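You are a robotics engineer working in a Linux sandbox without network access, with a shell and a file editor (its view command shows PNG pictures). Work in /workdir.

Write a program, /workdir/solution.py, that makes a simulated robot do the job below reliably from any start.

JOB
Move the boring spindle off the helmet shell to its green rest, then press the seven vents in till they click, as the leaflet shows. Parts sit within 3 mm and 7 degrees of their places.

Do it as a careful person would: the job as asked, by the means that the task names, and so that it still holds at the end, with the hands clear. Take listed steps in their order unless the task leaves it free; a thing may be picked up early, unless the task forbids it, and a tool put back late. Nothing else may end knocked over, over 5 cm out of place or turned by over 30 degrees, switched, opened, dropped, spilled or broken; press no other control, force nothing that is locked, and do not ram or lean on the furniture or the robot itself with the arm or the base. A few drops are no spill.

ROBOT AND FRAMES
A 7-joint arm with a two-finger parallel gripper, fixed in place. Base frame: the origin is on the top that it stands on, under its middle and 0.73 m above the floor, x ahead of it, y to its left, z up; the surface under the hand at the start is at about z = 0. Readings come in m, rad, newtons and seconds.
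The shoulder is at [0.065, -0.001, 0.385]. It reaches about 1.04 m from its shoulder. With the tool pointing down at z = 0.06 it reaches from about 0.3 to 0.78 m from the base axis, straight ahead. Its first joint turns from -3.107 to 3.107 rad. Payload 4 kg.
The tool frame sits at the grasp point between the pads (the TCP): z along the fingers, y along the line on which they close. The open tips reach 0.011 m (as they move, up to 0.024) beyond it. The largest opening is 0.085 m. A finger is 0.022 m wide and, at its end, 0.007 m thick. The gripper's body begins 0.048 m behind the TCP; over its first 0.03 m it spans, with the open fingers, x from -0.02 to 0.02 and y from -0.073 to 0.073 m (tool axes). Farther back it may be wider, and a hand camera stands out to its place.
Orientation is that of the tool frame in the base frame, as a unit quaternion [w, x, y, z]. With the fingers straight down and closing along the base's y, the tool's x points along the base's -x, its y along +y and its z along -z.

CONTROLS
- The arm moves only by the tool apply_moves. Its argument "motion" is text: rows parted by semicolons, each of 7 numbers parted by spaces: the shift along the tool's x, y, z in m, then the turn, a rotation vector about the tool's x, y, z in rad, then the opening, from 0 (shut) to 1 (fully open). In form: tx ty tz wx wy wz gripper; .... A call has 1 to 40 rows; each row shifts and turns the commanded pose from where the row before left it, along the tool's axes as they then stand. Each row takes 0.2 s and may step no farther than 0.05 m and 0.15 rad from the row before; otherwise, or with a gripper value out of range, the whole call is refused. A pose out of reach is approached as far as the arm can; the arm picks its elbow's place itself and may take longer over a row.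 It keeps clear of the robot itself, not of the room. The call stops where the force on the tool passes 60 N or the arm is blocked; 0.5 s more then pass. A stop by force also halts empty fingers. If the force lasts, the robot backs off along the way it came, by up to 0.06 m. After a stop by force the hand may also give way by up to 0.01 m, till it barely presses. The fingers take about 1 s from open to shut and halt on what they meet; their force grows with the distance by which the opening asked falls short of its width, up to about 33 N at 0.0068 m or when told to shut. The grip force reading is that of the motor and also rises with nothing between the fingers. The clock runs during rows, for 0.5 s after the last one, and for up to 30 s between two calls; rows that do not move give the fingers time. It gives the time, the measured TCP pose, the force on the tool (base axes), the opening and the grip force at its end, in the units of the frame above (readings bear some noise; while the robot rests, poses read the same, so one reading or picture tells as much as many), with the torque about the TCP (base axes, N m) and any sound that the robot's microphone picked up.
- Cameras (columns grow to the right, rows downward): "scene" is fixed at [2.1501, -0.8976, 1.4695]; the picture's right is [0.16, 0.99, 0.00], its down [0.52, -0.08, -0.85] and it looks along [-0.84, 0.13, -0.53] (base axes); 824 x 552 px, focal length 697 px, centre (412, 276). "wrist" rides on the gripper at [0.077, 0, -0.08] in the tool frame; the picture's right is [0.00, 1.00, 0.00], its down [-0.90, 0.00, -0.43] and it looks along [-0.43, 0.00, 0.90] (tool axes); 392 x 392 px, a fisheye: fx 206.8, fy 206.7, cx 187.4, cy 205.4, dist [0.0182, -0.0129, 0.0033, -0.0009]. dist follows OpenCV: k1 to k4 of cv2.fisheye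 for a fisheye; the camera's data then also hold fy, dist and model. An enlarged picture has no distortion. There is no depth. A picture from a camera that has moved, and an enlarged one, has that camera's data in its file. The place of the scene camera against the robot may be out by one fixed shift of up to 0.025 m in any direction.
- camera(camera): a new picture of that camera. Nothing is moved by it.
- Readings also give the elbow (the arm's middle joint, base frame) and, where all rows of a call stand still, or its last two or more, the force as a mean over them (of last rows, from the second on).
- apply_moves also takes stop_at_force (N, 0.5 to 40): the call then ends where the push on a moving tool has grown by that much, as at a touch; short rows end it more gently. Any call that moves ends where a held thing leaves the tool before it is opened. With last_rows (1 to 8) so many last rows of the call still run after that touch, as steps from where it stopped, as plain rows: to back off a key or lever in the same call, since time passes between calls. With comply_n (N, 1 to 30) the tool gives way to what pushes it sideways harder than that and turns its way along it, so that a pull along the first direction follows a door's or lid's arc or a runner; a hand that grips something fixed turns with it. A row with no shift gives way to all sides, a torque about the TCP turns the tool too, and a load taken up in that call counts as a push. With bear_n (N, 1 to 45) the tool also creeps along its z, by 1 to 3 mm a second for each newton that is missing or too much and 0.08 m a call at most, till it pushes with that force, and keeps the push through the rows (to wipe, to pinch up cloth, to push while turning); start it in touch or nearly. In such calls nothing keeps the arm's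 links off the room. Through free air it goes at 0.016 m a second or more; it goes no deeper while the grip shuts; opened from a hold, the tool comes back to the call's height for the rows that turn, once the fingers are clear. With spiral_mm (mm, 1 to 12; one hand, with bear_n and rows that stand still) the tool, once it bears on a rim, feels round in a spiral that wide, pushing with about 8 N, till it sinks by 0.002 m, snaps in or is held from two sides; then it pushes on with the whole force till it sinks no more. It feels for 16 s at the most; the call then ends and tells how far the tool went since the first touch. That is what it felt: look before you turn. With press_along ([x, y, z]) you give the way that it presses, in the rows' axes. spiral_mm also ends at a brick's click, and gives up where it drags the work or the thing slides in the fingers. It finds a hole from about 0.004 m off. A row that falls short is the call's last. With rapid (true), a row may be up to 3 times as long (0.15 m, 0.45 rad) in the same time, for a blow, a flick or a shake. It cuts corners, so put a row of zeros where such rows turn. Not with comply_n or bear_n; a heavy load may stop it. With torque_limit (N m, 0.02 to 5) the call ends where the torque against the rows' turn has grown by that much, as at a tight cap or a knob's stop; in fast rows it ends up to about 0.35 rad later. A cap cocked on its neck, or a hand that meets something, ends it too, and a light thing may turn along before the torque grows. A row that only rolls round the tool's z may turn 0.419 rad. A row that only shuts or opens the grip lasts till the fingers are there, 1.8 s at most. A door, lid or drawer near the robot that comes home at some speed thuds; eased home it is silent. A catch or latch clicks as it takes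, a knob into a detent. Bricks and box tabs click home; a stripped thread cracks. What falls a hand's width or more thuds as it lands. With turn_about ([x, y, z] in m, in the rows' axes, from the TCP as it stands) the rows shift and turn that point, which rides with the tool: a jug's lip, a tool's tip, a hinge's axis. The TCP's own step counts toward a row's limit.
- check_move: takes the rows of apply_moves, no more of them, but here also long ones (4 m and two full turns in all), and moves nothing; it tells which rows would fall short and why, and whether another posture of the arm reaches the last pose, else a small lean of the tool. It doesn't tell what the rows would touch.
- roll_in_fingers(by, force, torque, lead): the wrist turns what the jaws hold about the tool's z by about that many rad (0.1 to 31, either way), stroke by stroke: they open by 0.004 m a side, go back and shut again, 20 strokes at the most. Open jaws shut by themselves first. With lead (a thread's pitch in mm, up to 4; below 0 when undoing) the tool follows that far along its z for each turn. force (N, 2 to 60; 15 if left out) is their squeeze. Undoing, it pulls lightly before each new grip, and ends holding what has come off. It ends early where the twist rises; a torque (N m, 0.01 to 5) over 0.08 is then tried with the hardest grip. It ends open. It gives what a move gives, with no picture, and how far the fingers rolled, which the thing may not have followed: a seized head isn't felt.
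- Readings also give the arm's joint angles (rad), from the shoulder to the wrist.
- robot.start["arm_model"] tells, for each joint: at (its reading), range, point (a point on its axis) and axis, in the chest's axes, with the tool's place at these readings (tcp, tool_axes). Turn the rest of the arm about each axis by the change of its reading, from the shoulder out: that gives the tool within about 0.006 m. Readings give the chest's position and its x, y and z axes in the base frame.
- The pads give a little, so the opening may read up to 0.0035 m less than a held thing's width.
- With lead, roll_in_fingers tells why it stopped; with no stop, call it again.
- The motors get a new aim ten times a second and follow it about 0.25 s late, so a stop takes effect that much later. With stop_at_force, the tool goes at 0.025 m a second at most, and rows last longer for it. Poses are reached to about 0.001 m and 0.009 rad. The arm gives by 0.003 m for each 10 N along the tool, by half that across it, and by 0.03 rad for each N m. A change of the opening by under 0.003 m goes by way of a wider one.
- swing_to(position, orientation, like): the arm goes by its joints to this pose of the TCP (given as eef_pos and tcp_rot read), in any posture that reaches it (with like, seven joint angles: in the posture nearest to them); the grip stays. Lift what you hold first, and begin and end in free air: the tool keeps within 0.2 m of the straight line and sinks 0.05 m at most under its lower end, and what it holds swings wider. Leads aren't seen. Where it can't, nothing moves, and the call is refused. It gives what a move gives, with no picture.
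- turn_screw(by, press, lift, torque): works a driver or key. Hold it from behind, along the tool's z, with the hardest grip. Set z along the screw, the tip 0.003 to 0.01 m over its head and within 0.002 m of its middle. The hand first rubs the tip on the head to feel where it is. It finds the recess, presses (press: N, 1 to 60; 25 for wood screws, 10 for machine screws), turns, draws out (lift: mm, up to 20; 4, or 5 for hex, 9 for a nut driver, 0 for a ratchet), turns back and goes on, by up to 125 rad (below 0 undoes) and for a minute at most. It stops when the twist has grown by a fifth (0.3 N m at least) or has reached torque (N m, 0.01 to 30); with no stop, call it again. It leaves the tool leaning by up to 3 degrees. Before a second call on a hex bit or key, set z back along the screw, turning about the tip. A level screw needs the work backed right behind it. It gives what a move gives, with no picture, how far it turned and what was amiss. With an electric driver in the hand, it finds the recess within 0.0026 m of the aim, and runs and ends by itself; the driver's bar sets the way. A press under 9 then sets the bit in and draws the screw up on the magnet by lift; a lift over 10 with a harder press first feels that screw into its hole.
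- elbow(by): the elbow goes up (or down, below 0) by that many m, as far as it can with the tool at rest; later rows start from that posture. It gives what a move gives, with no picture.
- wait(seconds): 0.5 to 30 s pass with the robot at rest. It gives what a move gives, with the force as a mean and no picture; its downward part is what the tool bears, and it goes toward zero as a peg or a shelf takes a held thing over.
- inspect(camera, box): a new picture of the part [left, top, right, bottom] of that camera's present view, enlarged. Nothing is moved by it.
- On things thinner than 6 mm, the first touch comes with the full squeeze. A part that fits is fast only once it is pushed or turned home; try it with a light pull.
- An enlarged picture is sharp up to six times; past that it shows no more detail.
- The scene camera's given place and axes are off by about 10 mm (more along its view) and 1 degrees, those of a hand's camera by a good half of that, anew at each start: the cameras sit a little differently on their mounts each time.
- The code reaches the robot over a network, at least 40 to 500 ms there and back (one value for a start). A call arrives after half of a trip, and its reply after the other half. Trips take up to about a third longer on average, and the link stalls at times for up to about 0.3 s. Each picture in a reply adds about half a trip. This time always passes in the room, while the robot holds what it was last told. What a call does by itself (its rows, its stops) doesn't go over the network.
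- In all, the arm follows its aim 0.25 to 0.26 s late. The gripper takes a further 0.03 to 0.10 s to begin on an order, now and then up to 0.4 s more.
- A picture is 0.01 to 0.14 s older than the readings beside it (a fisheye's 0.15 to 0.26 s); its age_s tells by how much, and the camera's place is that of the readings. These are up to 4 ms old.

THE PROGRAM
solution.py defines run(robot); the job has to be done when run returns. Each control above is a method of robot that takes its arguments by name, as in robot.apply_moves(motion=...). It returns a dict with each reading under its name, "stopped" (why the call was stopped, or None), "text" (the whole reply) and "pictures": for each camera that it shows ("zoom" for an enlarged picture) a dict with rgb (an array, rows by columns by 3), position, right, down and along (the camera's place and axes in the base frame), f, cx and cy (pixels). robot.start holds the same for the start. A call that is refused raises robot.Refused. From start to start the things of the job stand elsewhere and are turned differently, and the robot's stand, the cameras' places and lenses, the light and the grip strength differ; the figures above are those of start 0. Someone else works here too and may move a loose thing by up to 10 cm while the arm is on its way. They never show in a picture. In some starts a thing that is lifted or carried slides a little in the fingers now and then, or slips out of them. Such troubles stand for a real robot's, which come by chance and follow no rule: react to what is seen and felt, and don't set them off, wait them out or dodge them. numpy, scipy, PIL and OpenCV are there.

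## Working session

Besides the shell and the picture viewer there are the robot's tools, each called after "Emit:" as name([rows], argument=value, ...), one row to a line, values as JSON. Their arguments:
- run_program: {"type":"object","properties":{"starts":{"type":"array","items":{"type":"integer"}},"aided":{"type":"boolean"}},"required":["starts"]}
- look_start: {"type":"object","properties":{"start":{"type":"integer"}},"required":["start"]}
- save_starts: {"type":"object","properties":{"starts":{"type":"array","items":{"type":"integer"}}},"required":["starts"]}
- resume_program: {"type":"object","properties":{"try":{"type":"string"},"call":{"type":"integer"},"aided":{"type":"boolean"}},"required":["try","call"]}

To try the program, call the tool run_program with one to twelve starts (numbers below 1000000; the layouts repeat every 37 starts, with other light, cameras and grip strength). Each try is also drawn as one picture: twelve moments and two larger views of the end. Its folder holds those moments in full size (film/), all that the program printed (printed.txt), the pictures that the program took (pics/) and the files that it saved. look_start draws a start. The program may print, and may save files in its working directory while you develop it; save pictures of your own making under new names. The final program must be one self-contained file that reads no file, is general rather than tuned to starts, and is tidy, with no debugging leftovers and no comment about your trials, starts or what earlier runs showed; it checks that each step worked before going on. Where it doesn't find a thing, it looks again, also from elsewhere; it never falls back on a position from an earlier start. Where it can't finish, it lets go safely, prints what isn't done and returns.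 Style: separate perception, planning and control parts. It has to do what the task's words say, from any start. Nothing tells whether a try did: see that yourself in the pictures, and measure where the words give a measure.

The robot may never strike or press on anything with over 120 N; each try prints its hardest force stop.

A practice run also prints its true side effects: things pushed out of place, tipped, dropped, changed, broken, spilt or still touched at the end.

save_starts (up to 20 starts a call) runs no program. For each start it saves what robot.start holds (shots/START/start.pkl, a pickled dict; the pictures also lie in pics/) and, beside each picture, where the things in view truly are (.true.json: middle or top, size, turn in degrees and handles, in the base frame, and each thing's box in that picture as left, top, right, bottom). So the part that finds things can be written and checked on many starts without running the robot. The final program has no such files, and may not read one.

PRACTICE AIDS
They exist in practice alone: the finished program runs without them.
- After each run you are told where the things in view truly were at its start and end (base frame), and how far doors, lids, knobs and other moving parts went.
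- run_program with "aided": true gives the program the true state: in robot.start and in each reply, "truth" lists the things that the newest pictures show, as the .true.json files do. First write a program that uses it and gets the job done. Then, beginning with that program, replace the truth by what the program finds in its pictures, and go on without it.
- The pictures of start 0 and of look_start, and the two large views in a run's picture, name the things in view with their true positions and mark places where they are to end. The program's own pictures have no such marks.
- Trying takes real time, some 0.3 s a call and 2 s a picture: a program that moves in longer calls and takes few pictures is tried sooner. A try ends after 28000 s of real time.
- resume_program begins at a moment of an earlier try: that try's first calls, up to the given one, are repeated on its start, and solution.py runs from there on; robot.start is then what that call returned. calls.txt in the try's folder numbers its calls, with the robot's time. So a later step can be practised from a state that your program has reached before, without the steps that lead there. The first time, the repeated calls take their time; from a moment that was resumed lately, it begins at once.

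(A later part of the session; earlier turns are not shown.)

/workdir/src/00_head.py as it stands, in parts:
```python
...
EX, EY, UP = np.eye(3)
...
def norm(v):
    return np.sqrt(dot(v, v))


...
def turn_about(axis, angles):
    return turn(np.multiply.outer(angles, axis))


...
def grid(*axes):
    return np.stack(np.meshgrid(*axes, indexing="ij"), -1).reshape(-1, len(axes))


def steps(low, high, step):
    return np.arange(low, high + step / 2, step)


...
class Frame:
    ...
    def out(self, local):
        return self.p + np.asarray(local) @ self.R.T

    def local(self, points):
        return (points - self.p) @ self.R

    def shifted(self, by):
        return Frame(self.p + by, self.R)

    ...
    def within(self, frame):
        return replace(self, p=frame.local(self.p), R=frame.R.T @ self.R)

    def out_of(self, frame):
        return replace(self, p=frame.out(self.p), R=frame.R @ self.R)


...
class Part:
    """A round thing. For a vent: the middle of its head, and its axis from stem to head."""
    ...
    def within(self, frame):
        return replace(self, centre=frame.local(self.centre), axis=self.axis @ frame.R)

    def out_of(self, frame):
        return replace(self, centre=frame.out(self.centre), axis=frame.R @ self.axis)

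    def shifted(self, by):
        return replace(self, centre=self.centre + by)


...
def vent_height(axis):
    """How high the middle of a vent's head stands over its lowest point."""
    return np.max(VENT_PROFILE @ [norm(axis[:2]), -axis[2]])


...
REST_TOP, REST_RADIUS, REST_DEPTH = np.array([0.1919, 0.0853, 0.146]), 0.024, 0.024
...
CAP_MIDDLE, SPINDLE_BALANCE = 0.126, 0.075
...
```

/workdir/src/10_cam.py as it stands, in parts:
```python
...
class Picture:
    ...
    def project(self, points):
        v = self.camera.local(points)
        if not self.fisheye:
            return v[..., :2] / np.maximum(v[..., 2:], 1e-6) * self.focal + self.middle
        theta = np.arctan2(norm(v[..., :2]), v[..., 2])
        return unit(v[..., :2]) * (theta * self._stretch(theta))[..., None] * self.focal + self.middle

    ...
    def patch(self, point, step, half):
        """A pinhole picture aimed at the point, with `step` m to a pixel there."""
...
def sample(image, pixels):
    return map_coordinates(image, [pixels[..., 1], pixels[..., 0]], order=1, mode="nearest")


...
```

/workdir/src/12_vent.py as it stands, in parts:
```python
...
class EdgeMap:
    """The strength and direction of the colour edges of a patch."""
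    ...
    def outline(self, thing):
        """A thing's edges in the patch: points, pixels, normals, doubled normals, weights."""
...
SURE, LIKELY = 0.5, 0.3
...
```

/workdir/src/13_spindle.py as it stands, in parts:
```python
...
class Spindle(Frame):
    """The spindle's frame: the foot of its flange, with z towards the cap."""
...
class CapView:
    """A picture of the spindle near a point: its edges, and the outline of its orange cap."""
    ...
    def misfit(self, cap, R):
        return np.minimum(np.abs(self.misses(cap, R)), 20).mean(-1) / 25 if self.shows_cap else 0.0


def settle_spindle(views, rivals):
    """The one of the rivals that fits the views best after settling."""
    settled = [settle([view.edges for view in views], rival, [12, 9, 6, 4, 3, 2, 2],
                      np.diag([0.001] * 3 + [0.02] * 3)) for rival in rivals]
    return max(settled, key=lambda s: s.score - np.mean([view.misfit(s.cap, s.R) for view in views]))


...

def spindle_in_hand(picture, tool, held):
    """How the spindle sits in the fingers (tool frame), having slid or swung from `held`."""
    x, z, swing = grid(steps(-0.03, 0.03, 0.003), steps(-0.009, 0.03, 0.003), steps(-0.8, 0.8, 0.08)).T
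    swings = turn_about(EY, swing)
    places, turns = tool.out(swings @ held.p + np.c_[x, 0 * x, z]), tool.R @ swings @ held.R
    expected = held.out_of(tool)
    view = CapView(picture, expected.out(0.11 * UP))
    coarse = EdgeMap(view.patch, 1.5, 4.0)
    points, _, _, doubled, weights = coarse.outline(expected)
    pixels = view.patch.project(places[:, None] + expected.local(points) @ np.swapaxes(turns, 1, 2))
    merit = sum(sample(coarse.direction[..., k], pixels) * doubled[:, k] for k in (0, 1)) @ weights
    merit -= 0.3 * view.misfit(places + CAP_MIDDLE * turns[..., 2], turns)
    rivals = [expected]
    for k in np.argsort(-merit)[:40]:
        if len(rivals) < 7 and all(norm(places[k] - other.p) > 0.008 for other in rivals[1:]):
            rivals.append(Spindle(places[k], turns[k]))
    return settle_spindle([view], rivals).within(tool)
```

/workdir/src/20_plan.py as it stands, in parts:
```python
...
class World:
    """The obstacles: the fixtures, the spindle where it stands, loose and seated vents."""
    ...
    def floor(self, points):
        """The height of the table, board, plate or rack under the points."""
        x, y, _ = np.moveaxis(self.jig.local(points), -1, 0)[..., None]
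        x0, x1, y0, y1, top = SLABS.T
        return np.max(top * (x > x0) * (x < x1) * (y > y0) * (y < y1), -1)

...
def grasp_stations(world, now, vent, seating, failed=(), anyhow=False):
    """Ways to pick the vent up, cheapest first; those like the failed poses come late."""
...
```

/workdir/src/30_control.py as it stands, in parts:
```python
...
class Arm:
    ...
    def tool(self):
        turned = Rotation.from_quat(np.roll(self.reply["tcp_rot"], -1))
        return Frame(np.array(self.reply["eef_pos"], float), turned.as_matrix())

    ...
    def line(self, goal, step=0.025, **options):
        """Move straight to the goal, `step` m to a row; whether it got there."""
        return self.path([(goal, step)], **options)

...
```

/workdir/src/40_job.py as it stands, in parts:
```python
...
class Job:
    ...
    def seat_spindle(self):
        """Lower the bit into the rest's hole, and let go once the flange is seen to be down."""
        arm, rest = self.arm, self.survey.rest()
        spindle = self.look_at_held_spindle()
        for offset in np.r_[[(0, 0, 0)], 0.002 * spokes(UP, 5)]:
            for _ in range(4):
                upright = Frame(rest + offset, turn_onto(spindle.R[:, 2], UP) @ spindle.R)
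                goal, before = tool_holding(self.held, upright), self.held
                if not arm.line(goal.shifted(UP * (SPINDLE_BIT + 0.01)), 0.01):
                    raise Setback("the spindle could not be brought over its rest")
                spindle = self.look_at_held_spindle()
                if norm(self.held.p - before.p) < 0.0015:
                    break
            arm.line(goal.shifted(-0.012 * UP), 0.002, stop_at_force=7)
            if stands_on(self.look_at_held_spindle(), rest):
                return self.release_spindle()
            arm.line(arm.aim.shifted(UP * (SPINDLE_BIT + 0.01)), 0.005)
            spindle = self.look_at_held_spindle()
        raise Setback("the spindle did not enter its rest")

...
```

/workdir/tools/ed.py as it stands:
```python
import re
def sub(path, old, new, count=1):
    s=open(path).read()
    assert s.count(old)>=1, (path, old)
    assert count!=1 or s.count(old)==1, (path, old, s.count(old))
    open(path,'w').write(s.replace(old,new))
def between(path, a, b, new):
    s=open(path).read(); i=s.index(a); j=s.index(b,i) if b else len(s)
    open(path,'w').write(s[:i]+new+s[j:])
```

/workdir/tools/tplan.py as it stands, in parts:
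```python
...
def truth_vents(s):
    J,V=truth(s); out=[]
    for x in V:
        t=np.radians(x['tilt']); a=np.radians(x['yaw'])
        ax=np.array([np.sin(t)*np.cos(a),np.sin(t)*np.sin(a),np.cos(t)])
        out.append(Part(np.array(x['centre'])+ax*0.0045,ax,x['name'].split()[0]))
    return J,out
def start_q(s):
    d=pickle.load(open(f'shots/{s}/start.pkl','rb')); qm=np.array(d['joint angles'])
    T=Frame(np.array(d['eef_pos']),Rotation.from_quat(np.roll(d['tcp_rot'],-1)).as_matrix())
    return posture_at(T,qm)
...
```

View /workdir/view/a.png

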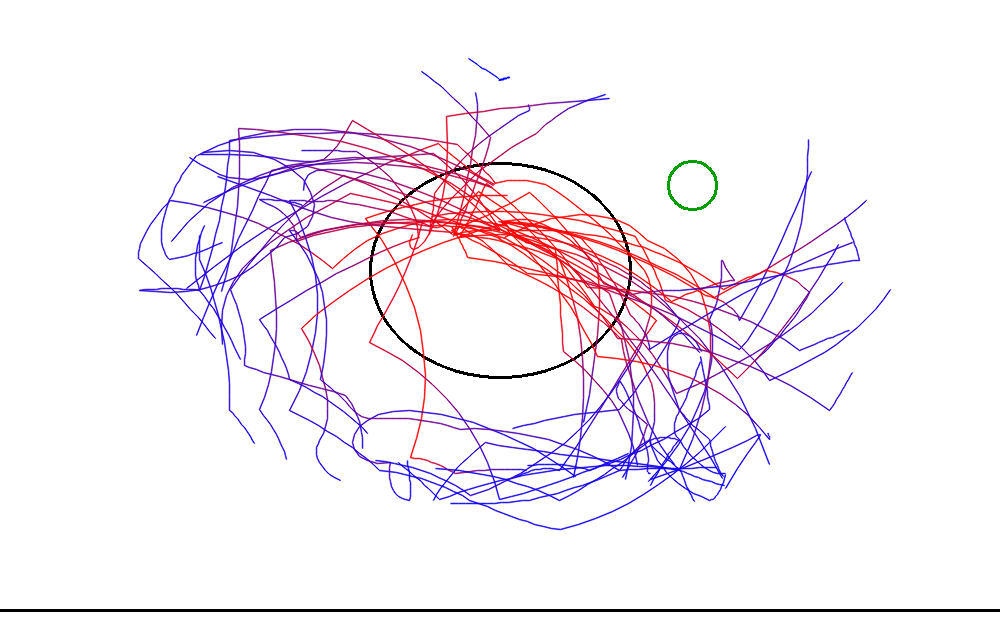

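```bash
cd /workdir && cat > /tmp/e.py <<'EOF'
exec(open('tools/ed.py').read())
S='src/13_spindle.py'
between(S,'def spindle_in_hand(',None,'''def spindle_in_hand(picture, tool, held):
    """How the spindle sits in the fingers (tool frame), having slid or swung from `held`."""
    expected = held.out_of(tool)
    view = CapView(picture, expected.out(0.11 * UP))
    near = settle_spindle([view], [expected])
    if near.score > SURE and norm(near.p - expected.p) < 0.004:
        return near.within(tool)
    x, z, swing = grid(steps(-0.03, 0.03, 0.003), steps(-0.009, 0.03, 0.003), steps(-0.8, 0.8, 0.08)).T
    swings = turn_about(EY, swing)
    places, turns = tool.out(swings @ held.p + np.c_[x, 0 * x, z]), tool.R @ swings @ held.R
    coarse = EdgeMap(view.patch, 1.5, 4.0)
    points, _, _, doubled, weights = coarse.outline(expected)
    pixels = view.patch.project(places[:, None] + expected.local(points) @ np.swapaxes(turns, 1, 2))
    merit = sum(sample(coarse.direction[..., k], pixels) * doubled[:, k] for k in (0, 1)) @ weights
    merit -= 0.3 * view.misfit(places + CAP_MIDDLE * turns[..., 2], turns)
    rivals = [near]
    for k in np.argsort(-merit)[:40]:
        if len(rivals) < 7 and all(norm(places[k] - other.p) > 0.008 for other in rivals[1:]):
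            rivals.append(Spindle(places[k], turns[k]))
    return settle_spindle([view], rivals).within(tool)


''')
sub('src/40_job.py',"arm.line(goal.shifted(-0.012 * UP), 0.002, stop_at_force=7)","arm.line(goal.shifted(-0.012 * UP), 0.003, stop_at_force=7)")
EOF
python /tmp/e.py; cat tools/tspin.py | head -50
cat > tools/ttight.py <<'EOF'
exec(open('/workdir/tools/tplan.py').read().split("if __name__")[0])
r=np.random.default_rng(int(sys.argv[1]))
places=[(0.251,0.0),(0.251,-0.08),(0.161,0.031),(0.136,-0.04),(0.187,0.119),(-0.185,0.0),(-0.185,0.08),(-0.245,0.164),(0.0,-0.142),(0.0,0.14),(0.165,0.075),(-0.15,0.09),(-0.12,0.14),(0.22,0.06),(0.125,0.105),(-0.264,0.0),(0.328,0.0),(0.05,-0.178),(-0.3,0.15),(0.0,0.34),(0.1,-0.11)]
for pl in places:
    o=f'{str(pl):18}'
    for k in range(6):
        s=r.integers(37); J,V=truth_vents(s); w=World(J); w.spindle=Spindle(J.out(REST_TOP),J.R)
        t=np.radians(r.choice([0,64,90,90,180])); a=r.uniform(0,7); ax=np.array([np.sin(t)*np.cos(a),np.sin(t)*np.sin(a),np.cos(t)])
        p=J.out([*pl,0]); p[2]=w.floor(p)+vent_height(ax); v=Part(p,ax,'red'); w.loose=[v]
        t0=time.time(); st=grasp_stations(w,start_q(s),v,np.zeros(13),(),True)
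        o+=f' | s{s:2} t{np.degrees(t):3.0f} '+(f'c{st[0].cost:4.1f} n{len(st):2}' if st else 'NONE     ')+f' {time.time()-t0:2.0f}s'
    print(o,flush=True)
EOF
python tools/ttight.py 1
```

```text
exec(open('tools/load.py').read())
from PIL import ImageDraw
def overlay(pic, sp, half=0.1, step=0.00035):
    patch=pic.patch(sp.centre,step,half)
    im=Image.fromarray(np.clip(patch.rgb,0,255).astype(np.uint8)); d=ImageDraw.Draw(im)
    pts,t,w=sp.edges(patch.camera.p)
    for (u,v),ww in zip(patch.project(pts),w): d.point([(u,v),(u+1,v)],fill=(0,255,0) if ww>0.0008 else (0,120,255))
    return im
def montage(ims,cols):
    s=ims[0].width; W=Image.new('RGB',(s*cols,s*((len(ims)+cols-1)//cols)))
    for k,i in enumerate(ims): W.paste(i,(s*(k%cols),s*(k//cols)))
    W.save('view/a.png')
mount=np.array([0.0041,0.0058,0.0065,0.0036,0.0051,-0.0098])
def P(n,run='014_start8',m=None):
    f=glob.glob(f'runs/{run}/pics/{n:03d}_*.png')[0][:-4]
    return Picture(ld(f),mount if m is None else m)
def tool_of(pic):
    R=pic.given.R@CAMERA.R.T
    return Frame(pic.given.p-R@CAMERA.p,R)
def view(n,*a):
    pic=P(n,*a); s=sightings(pic,'orange',0.041,0.02,0.32); return CapView(pic,min(s,key=lambda t:t[1])[0])
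(0.251, 0.0)       | s17 t 90 c18.3 n40  3s | s 1 t  0 c 1.4 n40  1s | s 9 t 64 c19.1 n80  3s | s10 t180 c13.6 n10  1s | s23 t 90 c19.0 n40  2s | s32 t 90 c10.3 n12  0s
(0.251, -0.08)     | s30 t 64 c18.3 n40  2s | s 4 t 64 c 4.0 n73  0s | s36 t  0 c 1.3 n40  1s | s33 t 64 c18.0 n40  2s | s 0 t 90 c17.8 n40  2s | s18 t 90 c10.0 n34  0s
(0.161, 0.031)     | s27 t180 c11.6 n10  1s | s10 t 90 c20.2 n69  3s | s26 t  0 c 3.4 n19  2s | s15 t 90 c21.4 n68  4s | s15 t 90 c21.4 n67  5s | s13 t 90 c21.0 n33  4s
(0.136, -0.04)     | s15 t  0 c 1.4 n40  1s | s32 t 90 c10.0 n22  0s | s16 t 90 c 5.1 n26  0s | s 7 t 90 c12.1 n 2  0s | s12 t180 c13.5 n34  1s | s24 t 90 c 4.9 n30  0s
(0.187, 0.119)     | s 2 t  0 c10.8 n 6  1s | s 2 t 90 c19.7 n20  3s | s32 t  0 c10.2 n 8  2s | s13 t  0 c10.7 n 6  2s | s 8 t180 c23.0 n 2  6s | s31 t180 c23.2 n11  5s
(-0.185, 0.0)      | s22 t 64 c 8.4 n38  0s | s31 t 90 c 8.9 n32  0s | s15 t180 c12.3 n72  1s | s17 t 64 c19.9 n80  5s | s31 t180 c13.4 n62  1s | s33 t  0 c 1.3 n40  1s
(-0.185, 0.08)     | s12 t180 c13.2 n75  1s | s21 t 90 c 8.7 n38  0s | s18 t 90 c18.3 n40  3s | s35 t180 c13.6 n76  1s | s 2 t 90 c 9.7 n36  0s | s25 t 90 c18.9 n40  3s
(-0.245, 0.164)    | s32 t180 NONE       5s | s28 t180 NONE       4s | s 5 t 64 c21.9 n 4  2s | s 1 t 90 c23.3 n 2  2s | s20 t 64 c21.6 n 4  2s | s23 t 64 c22.1 n 4  2s
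(0.0, -0.142)      | s22 t  0 c 1.7 n40  1s | s28 t 64 c19.2 n80  2s | s18 t 90 c19.8 n80  3s | s32 t180 c11.6 n12  1s | s 3 t180 c11.1 n 4  1s | s35 t 90 c19.3 n80  3s
(0.0, 0.14)        | s28 t180 c20.4 n12  5s | s 5 t 64 c18.9 n40  2s | s33 t 64 c19.4 n80  4s | s 6 t 90 c18.6 n38  3s | s 4 t 64 c19.3 n80  3s | s17 t 90 c20.1 n80  3s
(0.165, 0.075)     | s 8 t 90 NONE       3s | s25 t 90 NONE       3s | s10 t 90 NONE       5s | s 5 t  0 NONE       7s | s15 t 64 NONE       3s | s26 t 64 NONE       5s
(-0.15, 0.09)      | s 5 t180 c11.6 n80  2s | s 5 t 90 c 8.7 n42  1s | s26 t 90 c 9.1 n42  0s | s36 t 90 c 9.5 n42  0s | s20 t  0 c 1.6 n40  1s | s20 t 64 c10.9 n20  0s
(-0.12, 0.14)      | s33 t 90 c20.2 n80  4s | s35 t 64 c11.3 n12  0s | s29 t 90 c20.4 n80  3s | s 3 t180 NONE       4s | s27 t 64 c21.0 n80  3s | s29 t  0 c 1.8 n40  1s
(0.22, 0.06)       | s25 t  0 c 1.9 n29  1s | s34 t 64 c19.7 n80  3s | s21 t 64 c20.7 n80  2s | s 0 t 90 c 5.1 n16  0s | s22 t 90 c11.0 n 2  0s | s 5 t 64 c20.1 n80  2s
(0.125, 0.105)     | s35 t 64 c21.7 n70  4s | s24 t 90 c21.6 n55  4s | s32 t 90 c21.8 n55  4s | s12 t 64 c21.0 n79  3s | s 0 t  0 c21.3 n80  4s | s22 t180 NONE       3s
(-0.264, 0.0)      | s19 t 90 c19.3 n80  3s | s26 t 64 c 4.7 n40  0s | s14 t  0 c 1.1 n10  0s | s16 t180 c13.6 n38  1s | s 8 t180 c13.7 n40  1s | s 8 t180 c13.7 n40  1s
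(0.328, 0.0)       | s15 t 64 c17.3 n40  2s | s14 t  0 c 1.5 n40  0s | s17 t 64 c18.5 n40  1s | s29 t  0 c 1.0 n40  0s | s 5 t 90 c18.3 n40  2s | s25 t 90 c18.1 n40  2s
(0.05, -0.178)     | s10 t180 c12.3 n30  1s | s 3 t 90 c19.0 n40  2s | s12 t 90 c18.2 n40  2s | s19 t  0 c 1.3 n40  1s | s13 t 90 c18.9 n40  2s | s 2 t 90 c18.7 n40  2s
(-0.3, 0.15)       | s20 t  0 c 1.0 n40  1s | s12 t 90 c 6.1 n13  0s | s21 t  0 c 1.3 n40  1s | s29 t  0 c 0.9 n40  1s | s27 t  0 c 1.0 n40  1s | s36 t 64 c 8.7 n38  0s
(0.0, 0.34)        | s 0 t  0 c 2.0 n40  0s | s27 t  0 c 1.8 n40  1s | s12 t 90 c10.3 n14  0s | s10 t180 c13.7 n46  1s | s12 t 90 c20.5 n80  3s | s14 t180 c13.4 n46  1s
(0.1, -0.11)       | s 3 t  0 c 1.2 n40  1s | s 5 t  0 c 1.2 n40  1s | s 1 t 64 c 9.4 n13  0s | s28 t 64 c19.4 n80  2s | s29 t 90 c 5.1 n16  0s | s 2 t 90 c 9.6 n38  0s
```

```bash
cd /workdir && python tools/build.py
```

```text
2190 lines
```

Emit:
run_program(starts=[2,3,5,27,10,28], aided=true)

```text
start 2: the program ran to its end; ended at 629 s after 350 calls; force stops 0; side effects: none; picture: runs/018_start2/film.png
truly, at the start (base frame, m): boring spindle middle [0.363, 0.327, 0.242], turned 0.0 degrees; red vent middle [0.183, 0.146, 0.011], turned -15.0 degrees; blue vent middle [0.734, 0.216, 0.021], turned 133.0 degrees; yellow vent middle [0.068, 0.395, 0.021], turned 80.0 degrees; yellow vent middle [0.465, 0.145, 0.011], turned 169.0 degrees; blue vent middle [0.085, 0.311, 0.022], turned -93.0 degrees; red vent middle [0.721, 0.292, 0.021], turned -128.0 degrees; white vent middle [0.307, 0.142, 0.011], turned 120.0 degrees
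truly, at the end (base frame, m): boring spindle middle [0.555, 0.413, 0.206], turned 0.0 degrees; red vent middle [0.417, 0.359, 0.168], turned 145.0 degrees; blue vent middle [0.363, 0.381, 0.168], turned -162.0 degrees; yellow vent middle [0.307, 0.295, 0.168], turned 98.0 degrees; yellow vent middle [0.309, 0.358, 0.168], turned -140.0 degrees; blue vent middle [0.362, 0.277, 0.168], turned -174.0 degrees; red vent middle [0.412, 0.298, 0.168], turned 84.0 degrees; white vent middle [0.363, 0.327, 0.183], turned 52.0 degrees; helmet shell jig middle [0.397, 0.328, 0.095], turned 0.0 degrees; shell vent kit board middle [0.38, 0.323, 0.011], turned 0.0 degrees
calibrated [0.3627 0.3278 0.    ] 0.05714894205015331
SETBACK what was held slipped out of the fingers
put down [0.0625 0.4425 0.0265] [0. 0. 1.]
put down [0.5627 0.243  0.0365] [0. 0. 1.]
SETBACK the vent did not enter its hole
resurvey [0.1525 0.0296 1.038 ] [0.0946 0.0871 0.0255]
Done: the spindle is on its rest and the seven vents have clicked in.

start 3: the program ran to its end; ended at 611 s after 397 calls; force stops 0; side effects: none; picture: runs/018_start3/film.png
truly, at the start (base frame, m): boring spindle middle [0.264, 0.327, 0.242], turned 0.0 degrees; red vent middle [0.237, 0.126, 0.012], turned 166.0 degrees; blue vent middle [0.451, 0.092, 0.011], turned 23.0 degrees; yellow vent middle [0.24, 0.526, 0.011], turned 172.0 degrees; yellow vent middle [0.537, 0.46, 0.021], turned 92.0 degrees; blue vent middle [0.071, 0.322, 0.021], turned 107.0 degrees; red vent middle [0.559, 0.117, 0.011], turned -18.0 degrees; white vent middle [-0.024, 0.467, 0.021], turned 59.0 degrees; helmet shell jig middle [0.298, 0.328, 0.095], turned 0.0 degrees
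truly, at the end (base frame, m): boring spindle middle [0.455, 0.413, 0.206], turned 0.0 degrees; red vent middle [0.312, 0.298, 0.168], turned 36.0 degrees; blue vent middle [0.263, 0.381, 0.168], turned -74.0 degrees; yellow vent middle [0.207, 0.295, 0.168], turned -153.0 degrees; yellow vent middle [0.21, 0.358, 0.169], turned 111.0 degrees; blue vent middle [0.263, 0.276, 0.169], turned -20.0 degrees; red vent middle [0.318, 0.359, 0.168], turned 168.0 degrees; white vent middle [0.264, 0.327, 0.183], turned -25.0 degrees; helmet shell jig middle [0.298, 0.328, 0.095], turned 0.0 degrees; shell vent kit board middle [0.28, 0.323, 0.011], turned 0.0 degrees
calibrated [0.2634 0.3269 0.    ] -0.07066221146085196
put down [0.4882 0.1166 0.013 ] [-0.0012 -1.      0.    ]
put down [0.4882 0.1166 0.0165] [0. 0. 1.]
put down [0.4383 0.2417 0.0365] [0. 0. 1.]
put down [0.5132 0.1166 0.013 ] [0.0012 1.     0.    ]
put down [0.5132 0.1166 0.0165] [0. 0. 1.]
Done: the spindle is on its rest and the seven vents have clicked in.

start 5: the program ran to its end; ended at 636 s after 373 calls; force stops 0; side effects: none; picture: runs/018_start5/film.png
truly, at the start (base frame, m): boring spindle middle [0.453, 0.01, 0.242], turned -45.0 degrees; red vent middle [0.275, -0.037, 0.021], turned -52.0 degrees; blue vent middle [0.556, -0.359, 0.011], turned 158.0 degrees; yellow vent middle [0.583, 0.158, 0.012], turned 143.0 degrees; yellow vent middle [0.622, -0.293, 0.021], turned -74.0 degrees; blue vent middle [0.153, 0.162, 0.021], turned -32.0 degrees; red vent middle [0.362, -0.124, 0.021], turned -160.0 degrees; white vent middle [0.184, 0.082, 0.022], turned -156.0 degrees
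truly, at the end (base frame, m): boring spindle middle [0.649, -0.065, 0.206], turned -45.0 degrees; red vent middle [0.514, -0.006, 0.168], turned 126.0 degrees; blue vent middle [0.416, -0.025, 0.169], turned 132.0 degrees; yellow vent middle [0.436, 0.07, 0.169], turned 73.0 degrees; yellow vent middle [0.39, 0.027, 0.168], turned -163.0 degrees; blue vent middle [0.49, 0.048, 0.168], turned -151.0 degrees; red vent middle [0.467, -0.046, 0.169], turned 164.0 degrees; white vent middle [0.453, 0.01, 0.183], turned -165.0 degrees; helmet shell jig middle [0.478, -0.014, 0.095], turned -45.0 degrees; shell vent kit board middle [0.462, -0.005, 0.011], turned -45.0 degrees
calibrated [0.4529 0.0109 0.    ] -44.9621217230784
put down [0.5872 0.1454 0.013 ] [ 0.7076 -0.7066  0.    ]
put down [0.711  0.0924 0.0165] [0. 0. 1.]
put down [0.7287 0.0747 0.0165] [0. 0. 1.]
SETBACK the grip on the vent failed
SETBACK the vent has been moved
Done: the spindle is on its rest and the seven vents have clicked in.

start 27: the program ran to its end; ended at 977 s after 580 calls; force stops 0; side effects: none; picture: runs/018_start27/film.png
truly, at the start (base frame, m): boring spindle middle [0.453, 0.01, 0.242], turned -45.0 degrees; red vent middle [0.195, 0.133, 0.021], turned 84.0 degrees; blue vent middle [0.425, -0.295, 0.011], turned 58.0 degrees; yellow vent middle [0.152, 0.17, 0.021], turned 43.0 degrees; yellow vent middle [0.533, -0.353, 0.012], turned 107.0 degrees; blue vent middle [0.33, 0.165, 0.022], turned 22.0 degrees; red vent middle [0.739, -0.081, 0.021], turned 21.0 degrees; white vent middle [0.266, 0.263, 0.021], turned 142.0 degrees; helmet shell jig middle [0.478, -0.014, 0.095], turned -45.0 degrees
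truly, at the end (base frame, m): boring spindle middle [0.649, -0.065, 0.206], turned -45.0 degrees; red vent middle [0.513, -0.006, 0.168], turned -65.0 degrees; blue vent middle [0.49, 0.048, 0.168], turned -86.0 degrees; yellow vent middle [0.39, 0.027, 0.168], turned 12.0 degrees; blue vent middle [0.416, -0.025, 0.169], turned -175.0 degrees; red vent middle [0.467, -0.046, 0.169], turned 42.0 degrees; white vent middle [0.453, 0.009, 0.183], turned -28.0 degrees; helmet shell jig middle [0.478, -0.014, 0.095], turned -45.0 degrees; shell vent kit board middle [0.462, -0.005, 0.011], turned -45.0 degrees
calibrated [0.4527 0.0102 0.    ] -44.89668816767401
SETBACK what was held slipped out of the fingers
put down [0.3214 0.3034 0.023 ] [-1.     -0.0018  0.    ]
put down [0.3037 0.3211 0.0265] [0. 0. 1.]
SETBACK what was held slipped out of the fingers
put down [ 0.4993 -0.3326  0.0165] [0. 0. 1.]
SETBACK what was held slipped out of the fingers
SETBACK what was held slipped out of the fingers
SETBACK what was held slipped out of the fingers
put down [ 0.4285 -0.2621  0.013 ] [0.7058 0.7084 0.    ]
put down [ 0.4285 -0.2621  0.0165] [0. 0. 1.]
SETBACK what was held slipped out of the fingers
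put down [ 0.5521 -0.1734  0.033 ] [-0.7058 -0.7084  0.    ]
put down [ 0.5344 -0.1911  0.0365] [0. 0. 1.]
Done: the spindle is on its rest and the seven vents have clicked in.

start 10: the program ran to its end; ended at 714 s after 456 calls; force stops 0; side effects: none; picture: runs/018_start10/film.png
truly, at the start (base frame, m): boring spindle middle [0.488, -0.026, 0.242], turned -45.0 degrees; red vent middle [0.205, 0.033, 0.021], turned -64.0 degrees; blue vent middle [0.665, -0.218, 0.022], turned -10.0 degrees; yellow vent middle [0.267, 0.18, 0.021], turned 94.0 degrees; yellow vent middle [0.738, -0.291, 0.021], turned -93.0 degrees; blue vent middle [0.636, 0.149, 0.011], turned -37.0 degrees; red vent middle [0.465, -0.295, 0.011], turned 7.0 degrees; white vent middle [0.326, -0.094, 0.021], turned 92.0 degrees
truly, at the end (base frame, m): boring spindle middle [0.684, -0.1, 0.206], turned -45.0 degrees; red vent middle [0.549, -0.041, 0.169], turned 6.0 degrees; blue vent middle [0.526, 0.013, 0.168], turned 122.0 degrees; yellow vent middle [0.426, -0.009, 0.168], turned 99.0 degrees; yellow vent middle [0.472, 0.034, 0.168], turned 27.0 degrees; blue vent middle [0.452, -0.061, 0.168], turned -36.0 degrees; red vent middle [0.502, -0.081, 0.168], turned 33.0 degrees; white vent middle [0.488, -0.026, 0.183], turned 126.0 degrees; helmet shell jig middle [0.513, -0.049, 0.095], turned -45.0 degrees; shell vent kit board middle [0.497, -0.04, 0.011], turned -45.0 degrees
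calibrated [ 0.4878 -0.0251  0.    ] -44.96089684473165
SETBACK the grip on the vent failed
SETBACK the vent has been moved
put down [0.6928 0.0387 0.0075] [-0. -0. -1.]
put down [0.7458 0.0564 0.0075] [-0. -0. -1.]
SETBACK what was held slipped out of the fingers
put down [ 0.5339 -0.1912  0.0365] [0. 0. 1.]
put down [ 0.5869 -0.2089  0.033 ] [-0.7066 -0.7076  0.    ]
put down [ 0.5692 -0.2266  0.0365] [0. 0. 1.]
put down [ 0.5516 -0.2089  0.0365] [0. 0. 1.]
Done: the spindle is on its rest and the seven vents have clicked in.

start 28: the program ran to its end; ended at 450 s after 297 calls; force stops 0; side effects: none; picture: runs/018_start28/film.png
truly, at the start (base frame, m): boring spindle middle [0.264, 0.327, 0.242], turned 0.0 degrees; red vent middle [-0.004, 0.234, 0.021], turned 159.0 degrees; blue vent middle [0.644, 0.402, 0.021], turned -75.0 degrees; yellow vent middle [0.005, 0.458, 0.021], turned 167.0 degrees; yellow vent middle [0.591, 0.245, 0.021], turned 3.0 degrees; blue vent middle [-0.013, 0.399, 0.022], turned 90.0 degrees; red vent middle [0.343, 0.142, 0.011], turned 39.0 degrees; white vent middle [-0.014, 0.312, 0.021], turned -85.0 degrees
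truly, at the end (base frame, m): boring spindle middle [0.455, 0.413, 0.206], turned 0.0 degrees; red vent middle [0.318, 0.359, 0.168], turned -49.0 degrees; blue vent middle [0.263, 0.277, 0.168], turned 23.0 degrees; yellow vent middle [0.207, 0.295, 0.168], turned -134.0 degrees; yellow vent middle [0.209, 0.358, 0.168], turned 110.0 degrees; blue vent middle [0.262, 0.381, 0.168], turned -81.0 degrees; red vent middle [0.312, 0.298, 0.169], turned -34.0 degrees; white vent middle [0.264, 0.327, 0.183], turned 83.0 degrees; helmet shell jig middle [0.298, 0.328, 0.095], turned 0.0 degrees; shell vent kit board middle [0.28, 0.323, 0.011], turned 0.0 degrees
calibrated [0.2621 0.327  0.    ] -0.06654146728806251
put down [-0.0627  0.4423  0.0265] [0. 0. 1.]
put down [-0.0628  0.3673  0.0265] [0. 0. 1.]
Done: the spindle is on its rest and the seven vents have clicked in.
```

```bash
cd /workdir; for s in 2 3 5 27 10 28; do echo == $s; grep -h "^mouth\|^pushed\|^SEAT\|spiral" runs/018_start$s/log.txt | cut -c1-110 | awk '/^mouth/{printf "\n%s", $0; next} /^pushed/{printf " P %.4f %s", $2, $3; next} /^SEAT/{printf " S %s %s %s %s %s %s", $2,$3,$4,$5,$6,$7; next} {printf " %s", $0}'; echo; done
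```

```text
== 2

mouth [-0.2965 -0.8195  8.4092] [1.4, -1.5, 1.9] P 0.0005 snap S 0.6 white [ 0.7306 -0.5135 1.3524]
mouth [-0.2451  1.5687  9.059 ] [-0.9, -1.6, 6.1] P -0.0014 snap S 0.59 yellow [-0.7327 -0.6799 0.9763] proud
mouth [ 0.2933 -0.2343  7.3386] [-2.6, -0.2, 1.8] P 0.0005 snap S 0.59 yellow [-0.6711 -0.0339 0.7028] proud
mouth [-0.3045 -0.1724  7.6141] [-1.5, 0.1, 4.1] P 0.0008 snap S 0.48 blue [ 0.1939 -1.0423 0.7805]
mouth [-0.6068 -0.4355  8.3862] [1.8, 2.4, 0.1] P 0.0010 snap S 0.41 blue [0.1992 1.001 0.7826] proud
mouth [0.2006 0.5978 9.1953] [0.0, -1.0, 5.9]
mouth [ 0.1189 -0.1151  8.0502] [-0.1, -2.8, 2.4] P 0.0012  S 0.41 red [ 1.9629 -0.8485 1.3872] S 0.42 red [ 0.0286 -1.3629 -0.1901]
mouth [-0.3782 -0.4293  8.01  ] [1.6, 1.3, -0.8] P -0.0004 snap S 0.6 red [-0.137 0.3352 -0.5116] proud
== 3

mouth [-0.0614 -0.5306  7.7029] [-0.4, -1.1, 2.9] P 0.0007 snap S 0.61 white [ 0.3528 -0.2226 1.0679]
mouth [ 0.0737 -1.0266  7.2298] [-2.4, -2.5, 0.8] P 0.0002 snap S 0.6 yellow [-0.0901 -0.3894 0.2853] proud
mouth [-0.7242 -0.0705  7.3693] [-2.3, 0.4, 1.7] P 0.0002 snap S 0.62 yellow [-0.2718 0.678 0.1914] proud
mouth [ 0.167  -0.8838  7.8247] [-1.3, -2.0, -2.0] P 0.0004 snap S 0.42 blue [ 0.7426 -0.6302 0.8007]
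mouth [ 0.3708 -0.3762  9.0275] [-1.2, 1.6, -1.2] P 0.0005 snap S 0.43 blue [-0.0867 1.1736 0.7351] proud
mouth [-0.6025  0.3726  7.3561] [-0.4, 1.2, 0.1] P -0.0008 snap S 0.51 red [ 0.686 -0.3313 -0.1519]
mouth [-0.7276 -0.2313  8.1232] [2.8, 2.6, 0.6] P 0.0001 snap S 0.56 red [ 0.6986 0.4467 -0.1377]
== 5

mouth [-0.7404 -0.0911  8.167 ] [0.1, -0.8, 2.1] P 0.0005 snap S 0.64 white [0.7466 0.0838 0.9351] proud
mouth [ 1.3303 -1.1232  7.0018] [-2.5, -2.5, 1.8] P 0.0002 snap S 0.66 yellow [-0.8032 -0.3738 0.5578] proud
mouth [0.1352 0.2429 7.8454] [0.1, 1.3, 0.2] P 0.0003 snap S 0.64 yellow [0.0682 0.596 0.263 ]
mouth [0.0732 0.2749 7.4434] [-0.9, -3.2, -0.1] P 0.0010 snap S 0.54 blue [ 0.5279 -0.6835 1.2294]
mouth [ 0.5879 -1.4439  8.6948] [4.3, 2.0, -0.9] P 0.0002 snap S 0.58 blue [-0.1629 1.3115 -0.6524] proud
mouth [ 0.3721 -0.2567  7.3817] [1.8, -1.4, -1.8] P -0.0011 snap S 0.52 red [ 1.3876 -1.0429 0.497
mouth [ 0.7434 -0.5272  7.7378] [-1.0, 0.2, -0.2] P -0.0001 snap S 0.58 red [ 0.2826 0.6378 -0.4424]
== 27

mouth [-0.312  -0.4854  7.4789] [0.2, -1.3, 2.7] P -0.0000 snap S 0.6 white [ 0.208 -0.2806 0.4984]
mouth [-0.0523 -0.1642  7.6269] [-0.8, -1.1, 2.4] P -0.0000 snap S 0.64 yellow [-0.4569 -0.5609 0.5996] proud
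mouth [ 0.0299 -0.3892  7.8751] [-0.3, 0.4, 0.6] P -0.0001 snap S 0.7 yellow [0.019 0.3689 0.1225] proud
mouth [ 0.5048 -0.729   8.0649] [3.1, -2.3, 0.3] P 0.0006 snap S 0.55 blue [ 0.1758 -1.0198 0.1285]
mouth [-0.7336  1.0368  9.3322] [0.2, 2.4, 3.1] P -0.0002 snap S 0.45 blue [ 0.0005 1.2022 -0.4786]
mouth [-0.16    0.3744  7.9848] [-0.8, 1.1, 0.6] P -0.0004 snap S 0.45 red [ 0.4826 -0.0781 -0.506
mouth [ 0.1405 -0.1929  7.7934] [2.6, 0.5, -0.1] P -0.0004 snap S 0.56 red [0.647 0.7301 0.1196] proud
== 10

mouth [ 0.592  -0.2253  7.6875] [0.2, 1.2, 2.3] P 0.0006 snap S 0.6 white [ 0.3483 -0.0815 0.8312]
mouth [-0.1848 -1.3378  8.507 ] [-2.7, 0.7, 1.0] P 0.0006 snap S 0.62 yellow [-0.9017 -0.4513 0.3034] proud
mouth [0.5386 0.2375 8.0812] [1.7, 1.1, 1.7] P 0.0008 snap S 0.63 yellow [-0.3354 -0.1539 0.7753] proud
mouth [-0.4488  0.0092  7.0833] [-3.4, -0.1, 2.6] P 0.0005 snap S 0.46 blue [-0.0842 -0.8586 0.5377] proud
mouth [ 1.     -0.8396  8.1441] [-0.1, 2.0, 1.7] P 0.0007 snap S 0.44 blue [-0.8045 1.2355 0.3973] proud
mouth [0.4631 0.3804 7.9037] [0.3, 0.5, 2.3] P -0.0004 snap S 0.46 red [ 0.5722 0.1149 -0.2325]
mouth [0.4297 0.4009 8.2827] [1.3, -1.4, 1.5] P -0.0000 snap S 0.63 red [0.4251 0.698 0.122 ]
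== 28

mouth [ 0.0104 -0.2879  8.2286] [-1.2, 0.0, 3.3] P 0.0007 snap S 0.61 white [ 0.5144 -0.0151 0.9668]
mouth [-0.0769 -0.3438  8.0446] [-2.5, 0.6, -0.2] P 0.0000 snap S 0.61 yellow [-0.6141 -0.6453 0.2984] proud
mouth [0.272  0.0838 7.9263] [-2.0, -0.9, 1.6] P 0.0001 snap S 0.62 yellow [-0.4291 0.1167 0.3485] proud
mouth [0.722  0.3157 7.6341] [-0.2, -0.9, -0.8] P 0.0000 snap S 0.41 blue [ 0.8107 -0.7849 0.6026]
mouth [-0.3369 -0.7449  7.8405] [-0.2, 1.2, 1.4] P 0.0007 snap S 0.42 blue [0.1111 1.2715 0.8225] proud
mouth [ 0.6469 -0.327   8.0049] [1.1, -0.4, -0.3] P 0.0000 snap S 0.42 red [ 1.2126 -0.6925 0.3788]
mouth [-0.7252 -0.6429  7.8829] [2.6, 1.1, 1.1] P -0.0005 snap S 0.55 red [ 0.8154 -0.0123 -0.058
```

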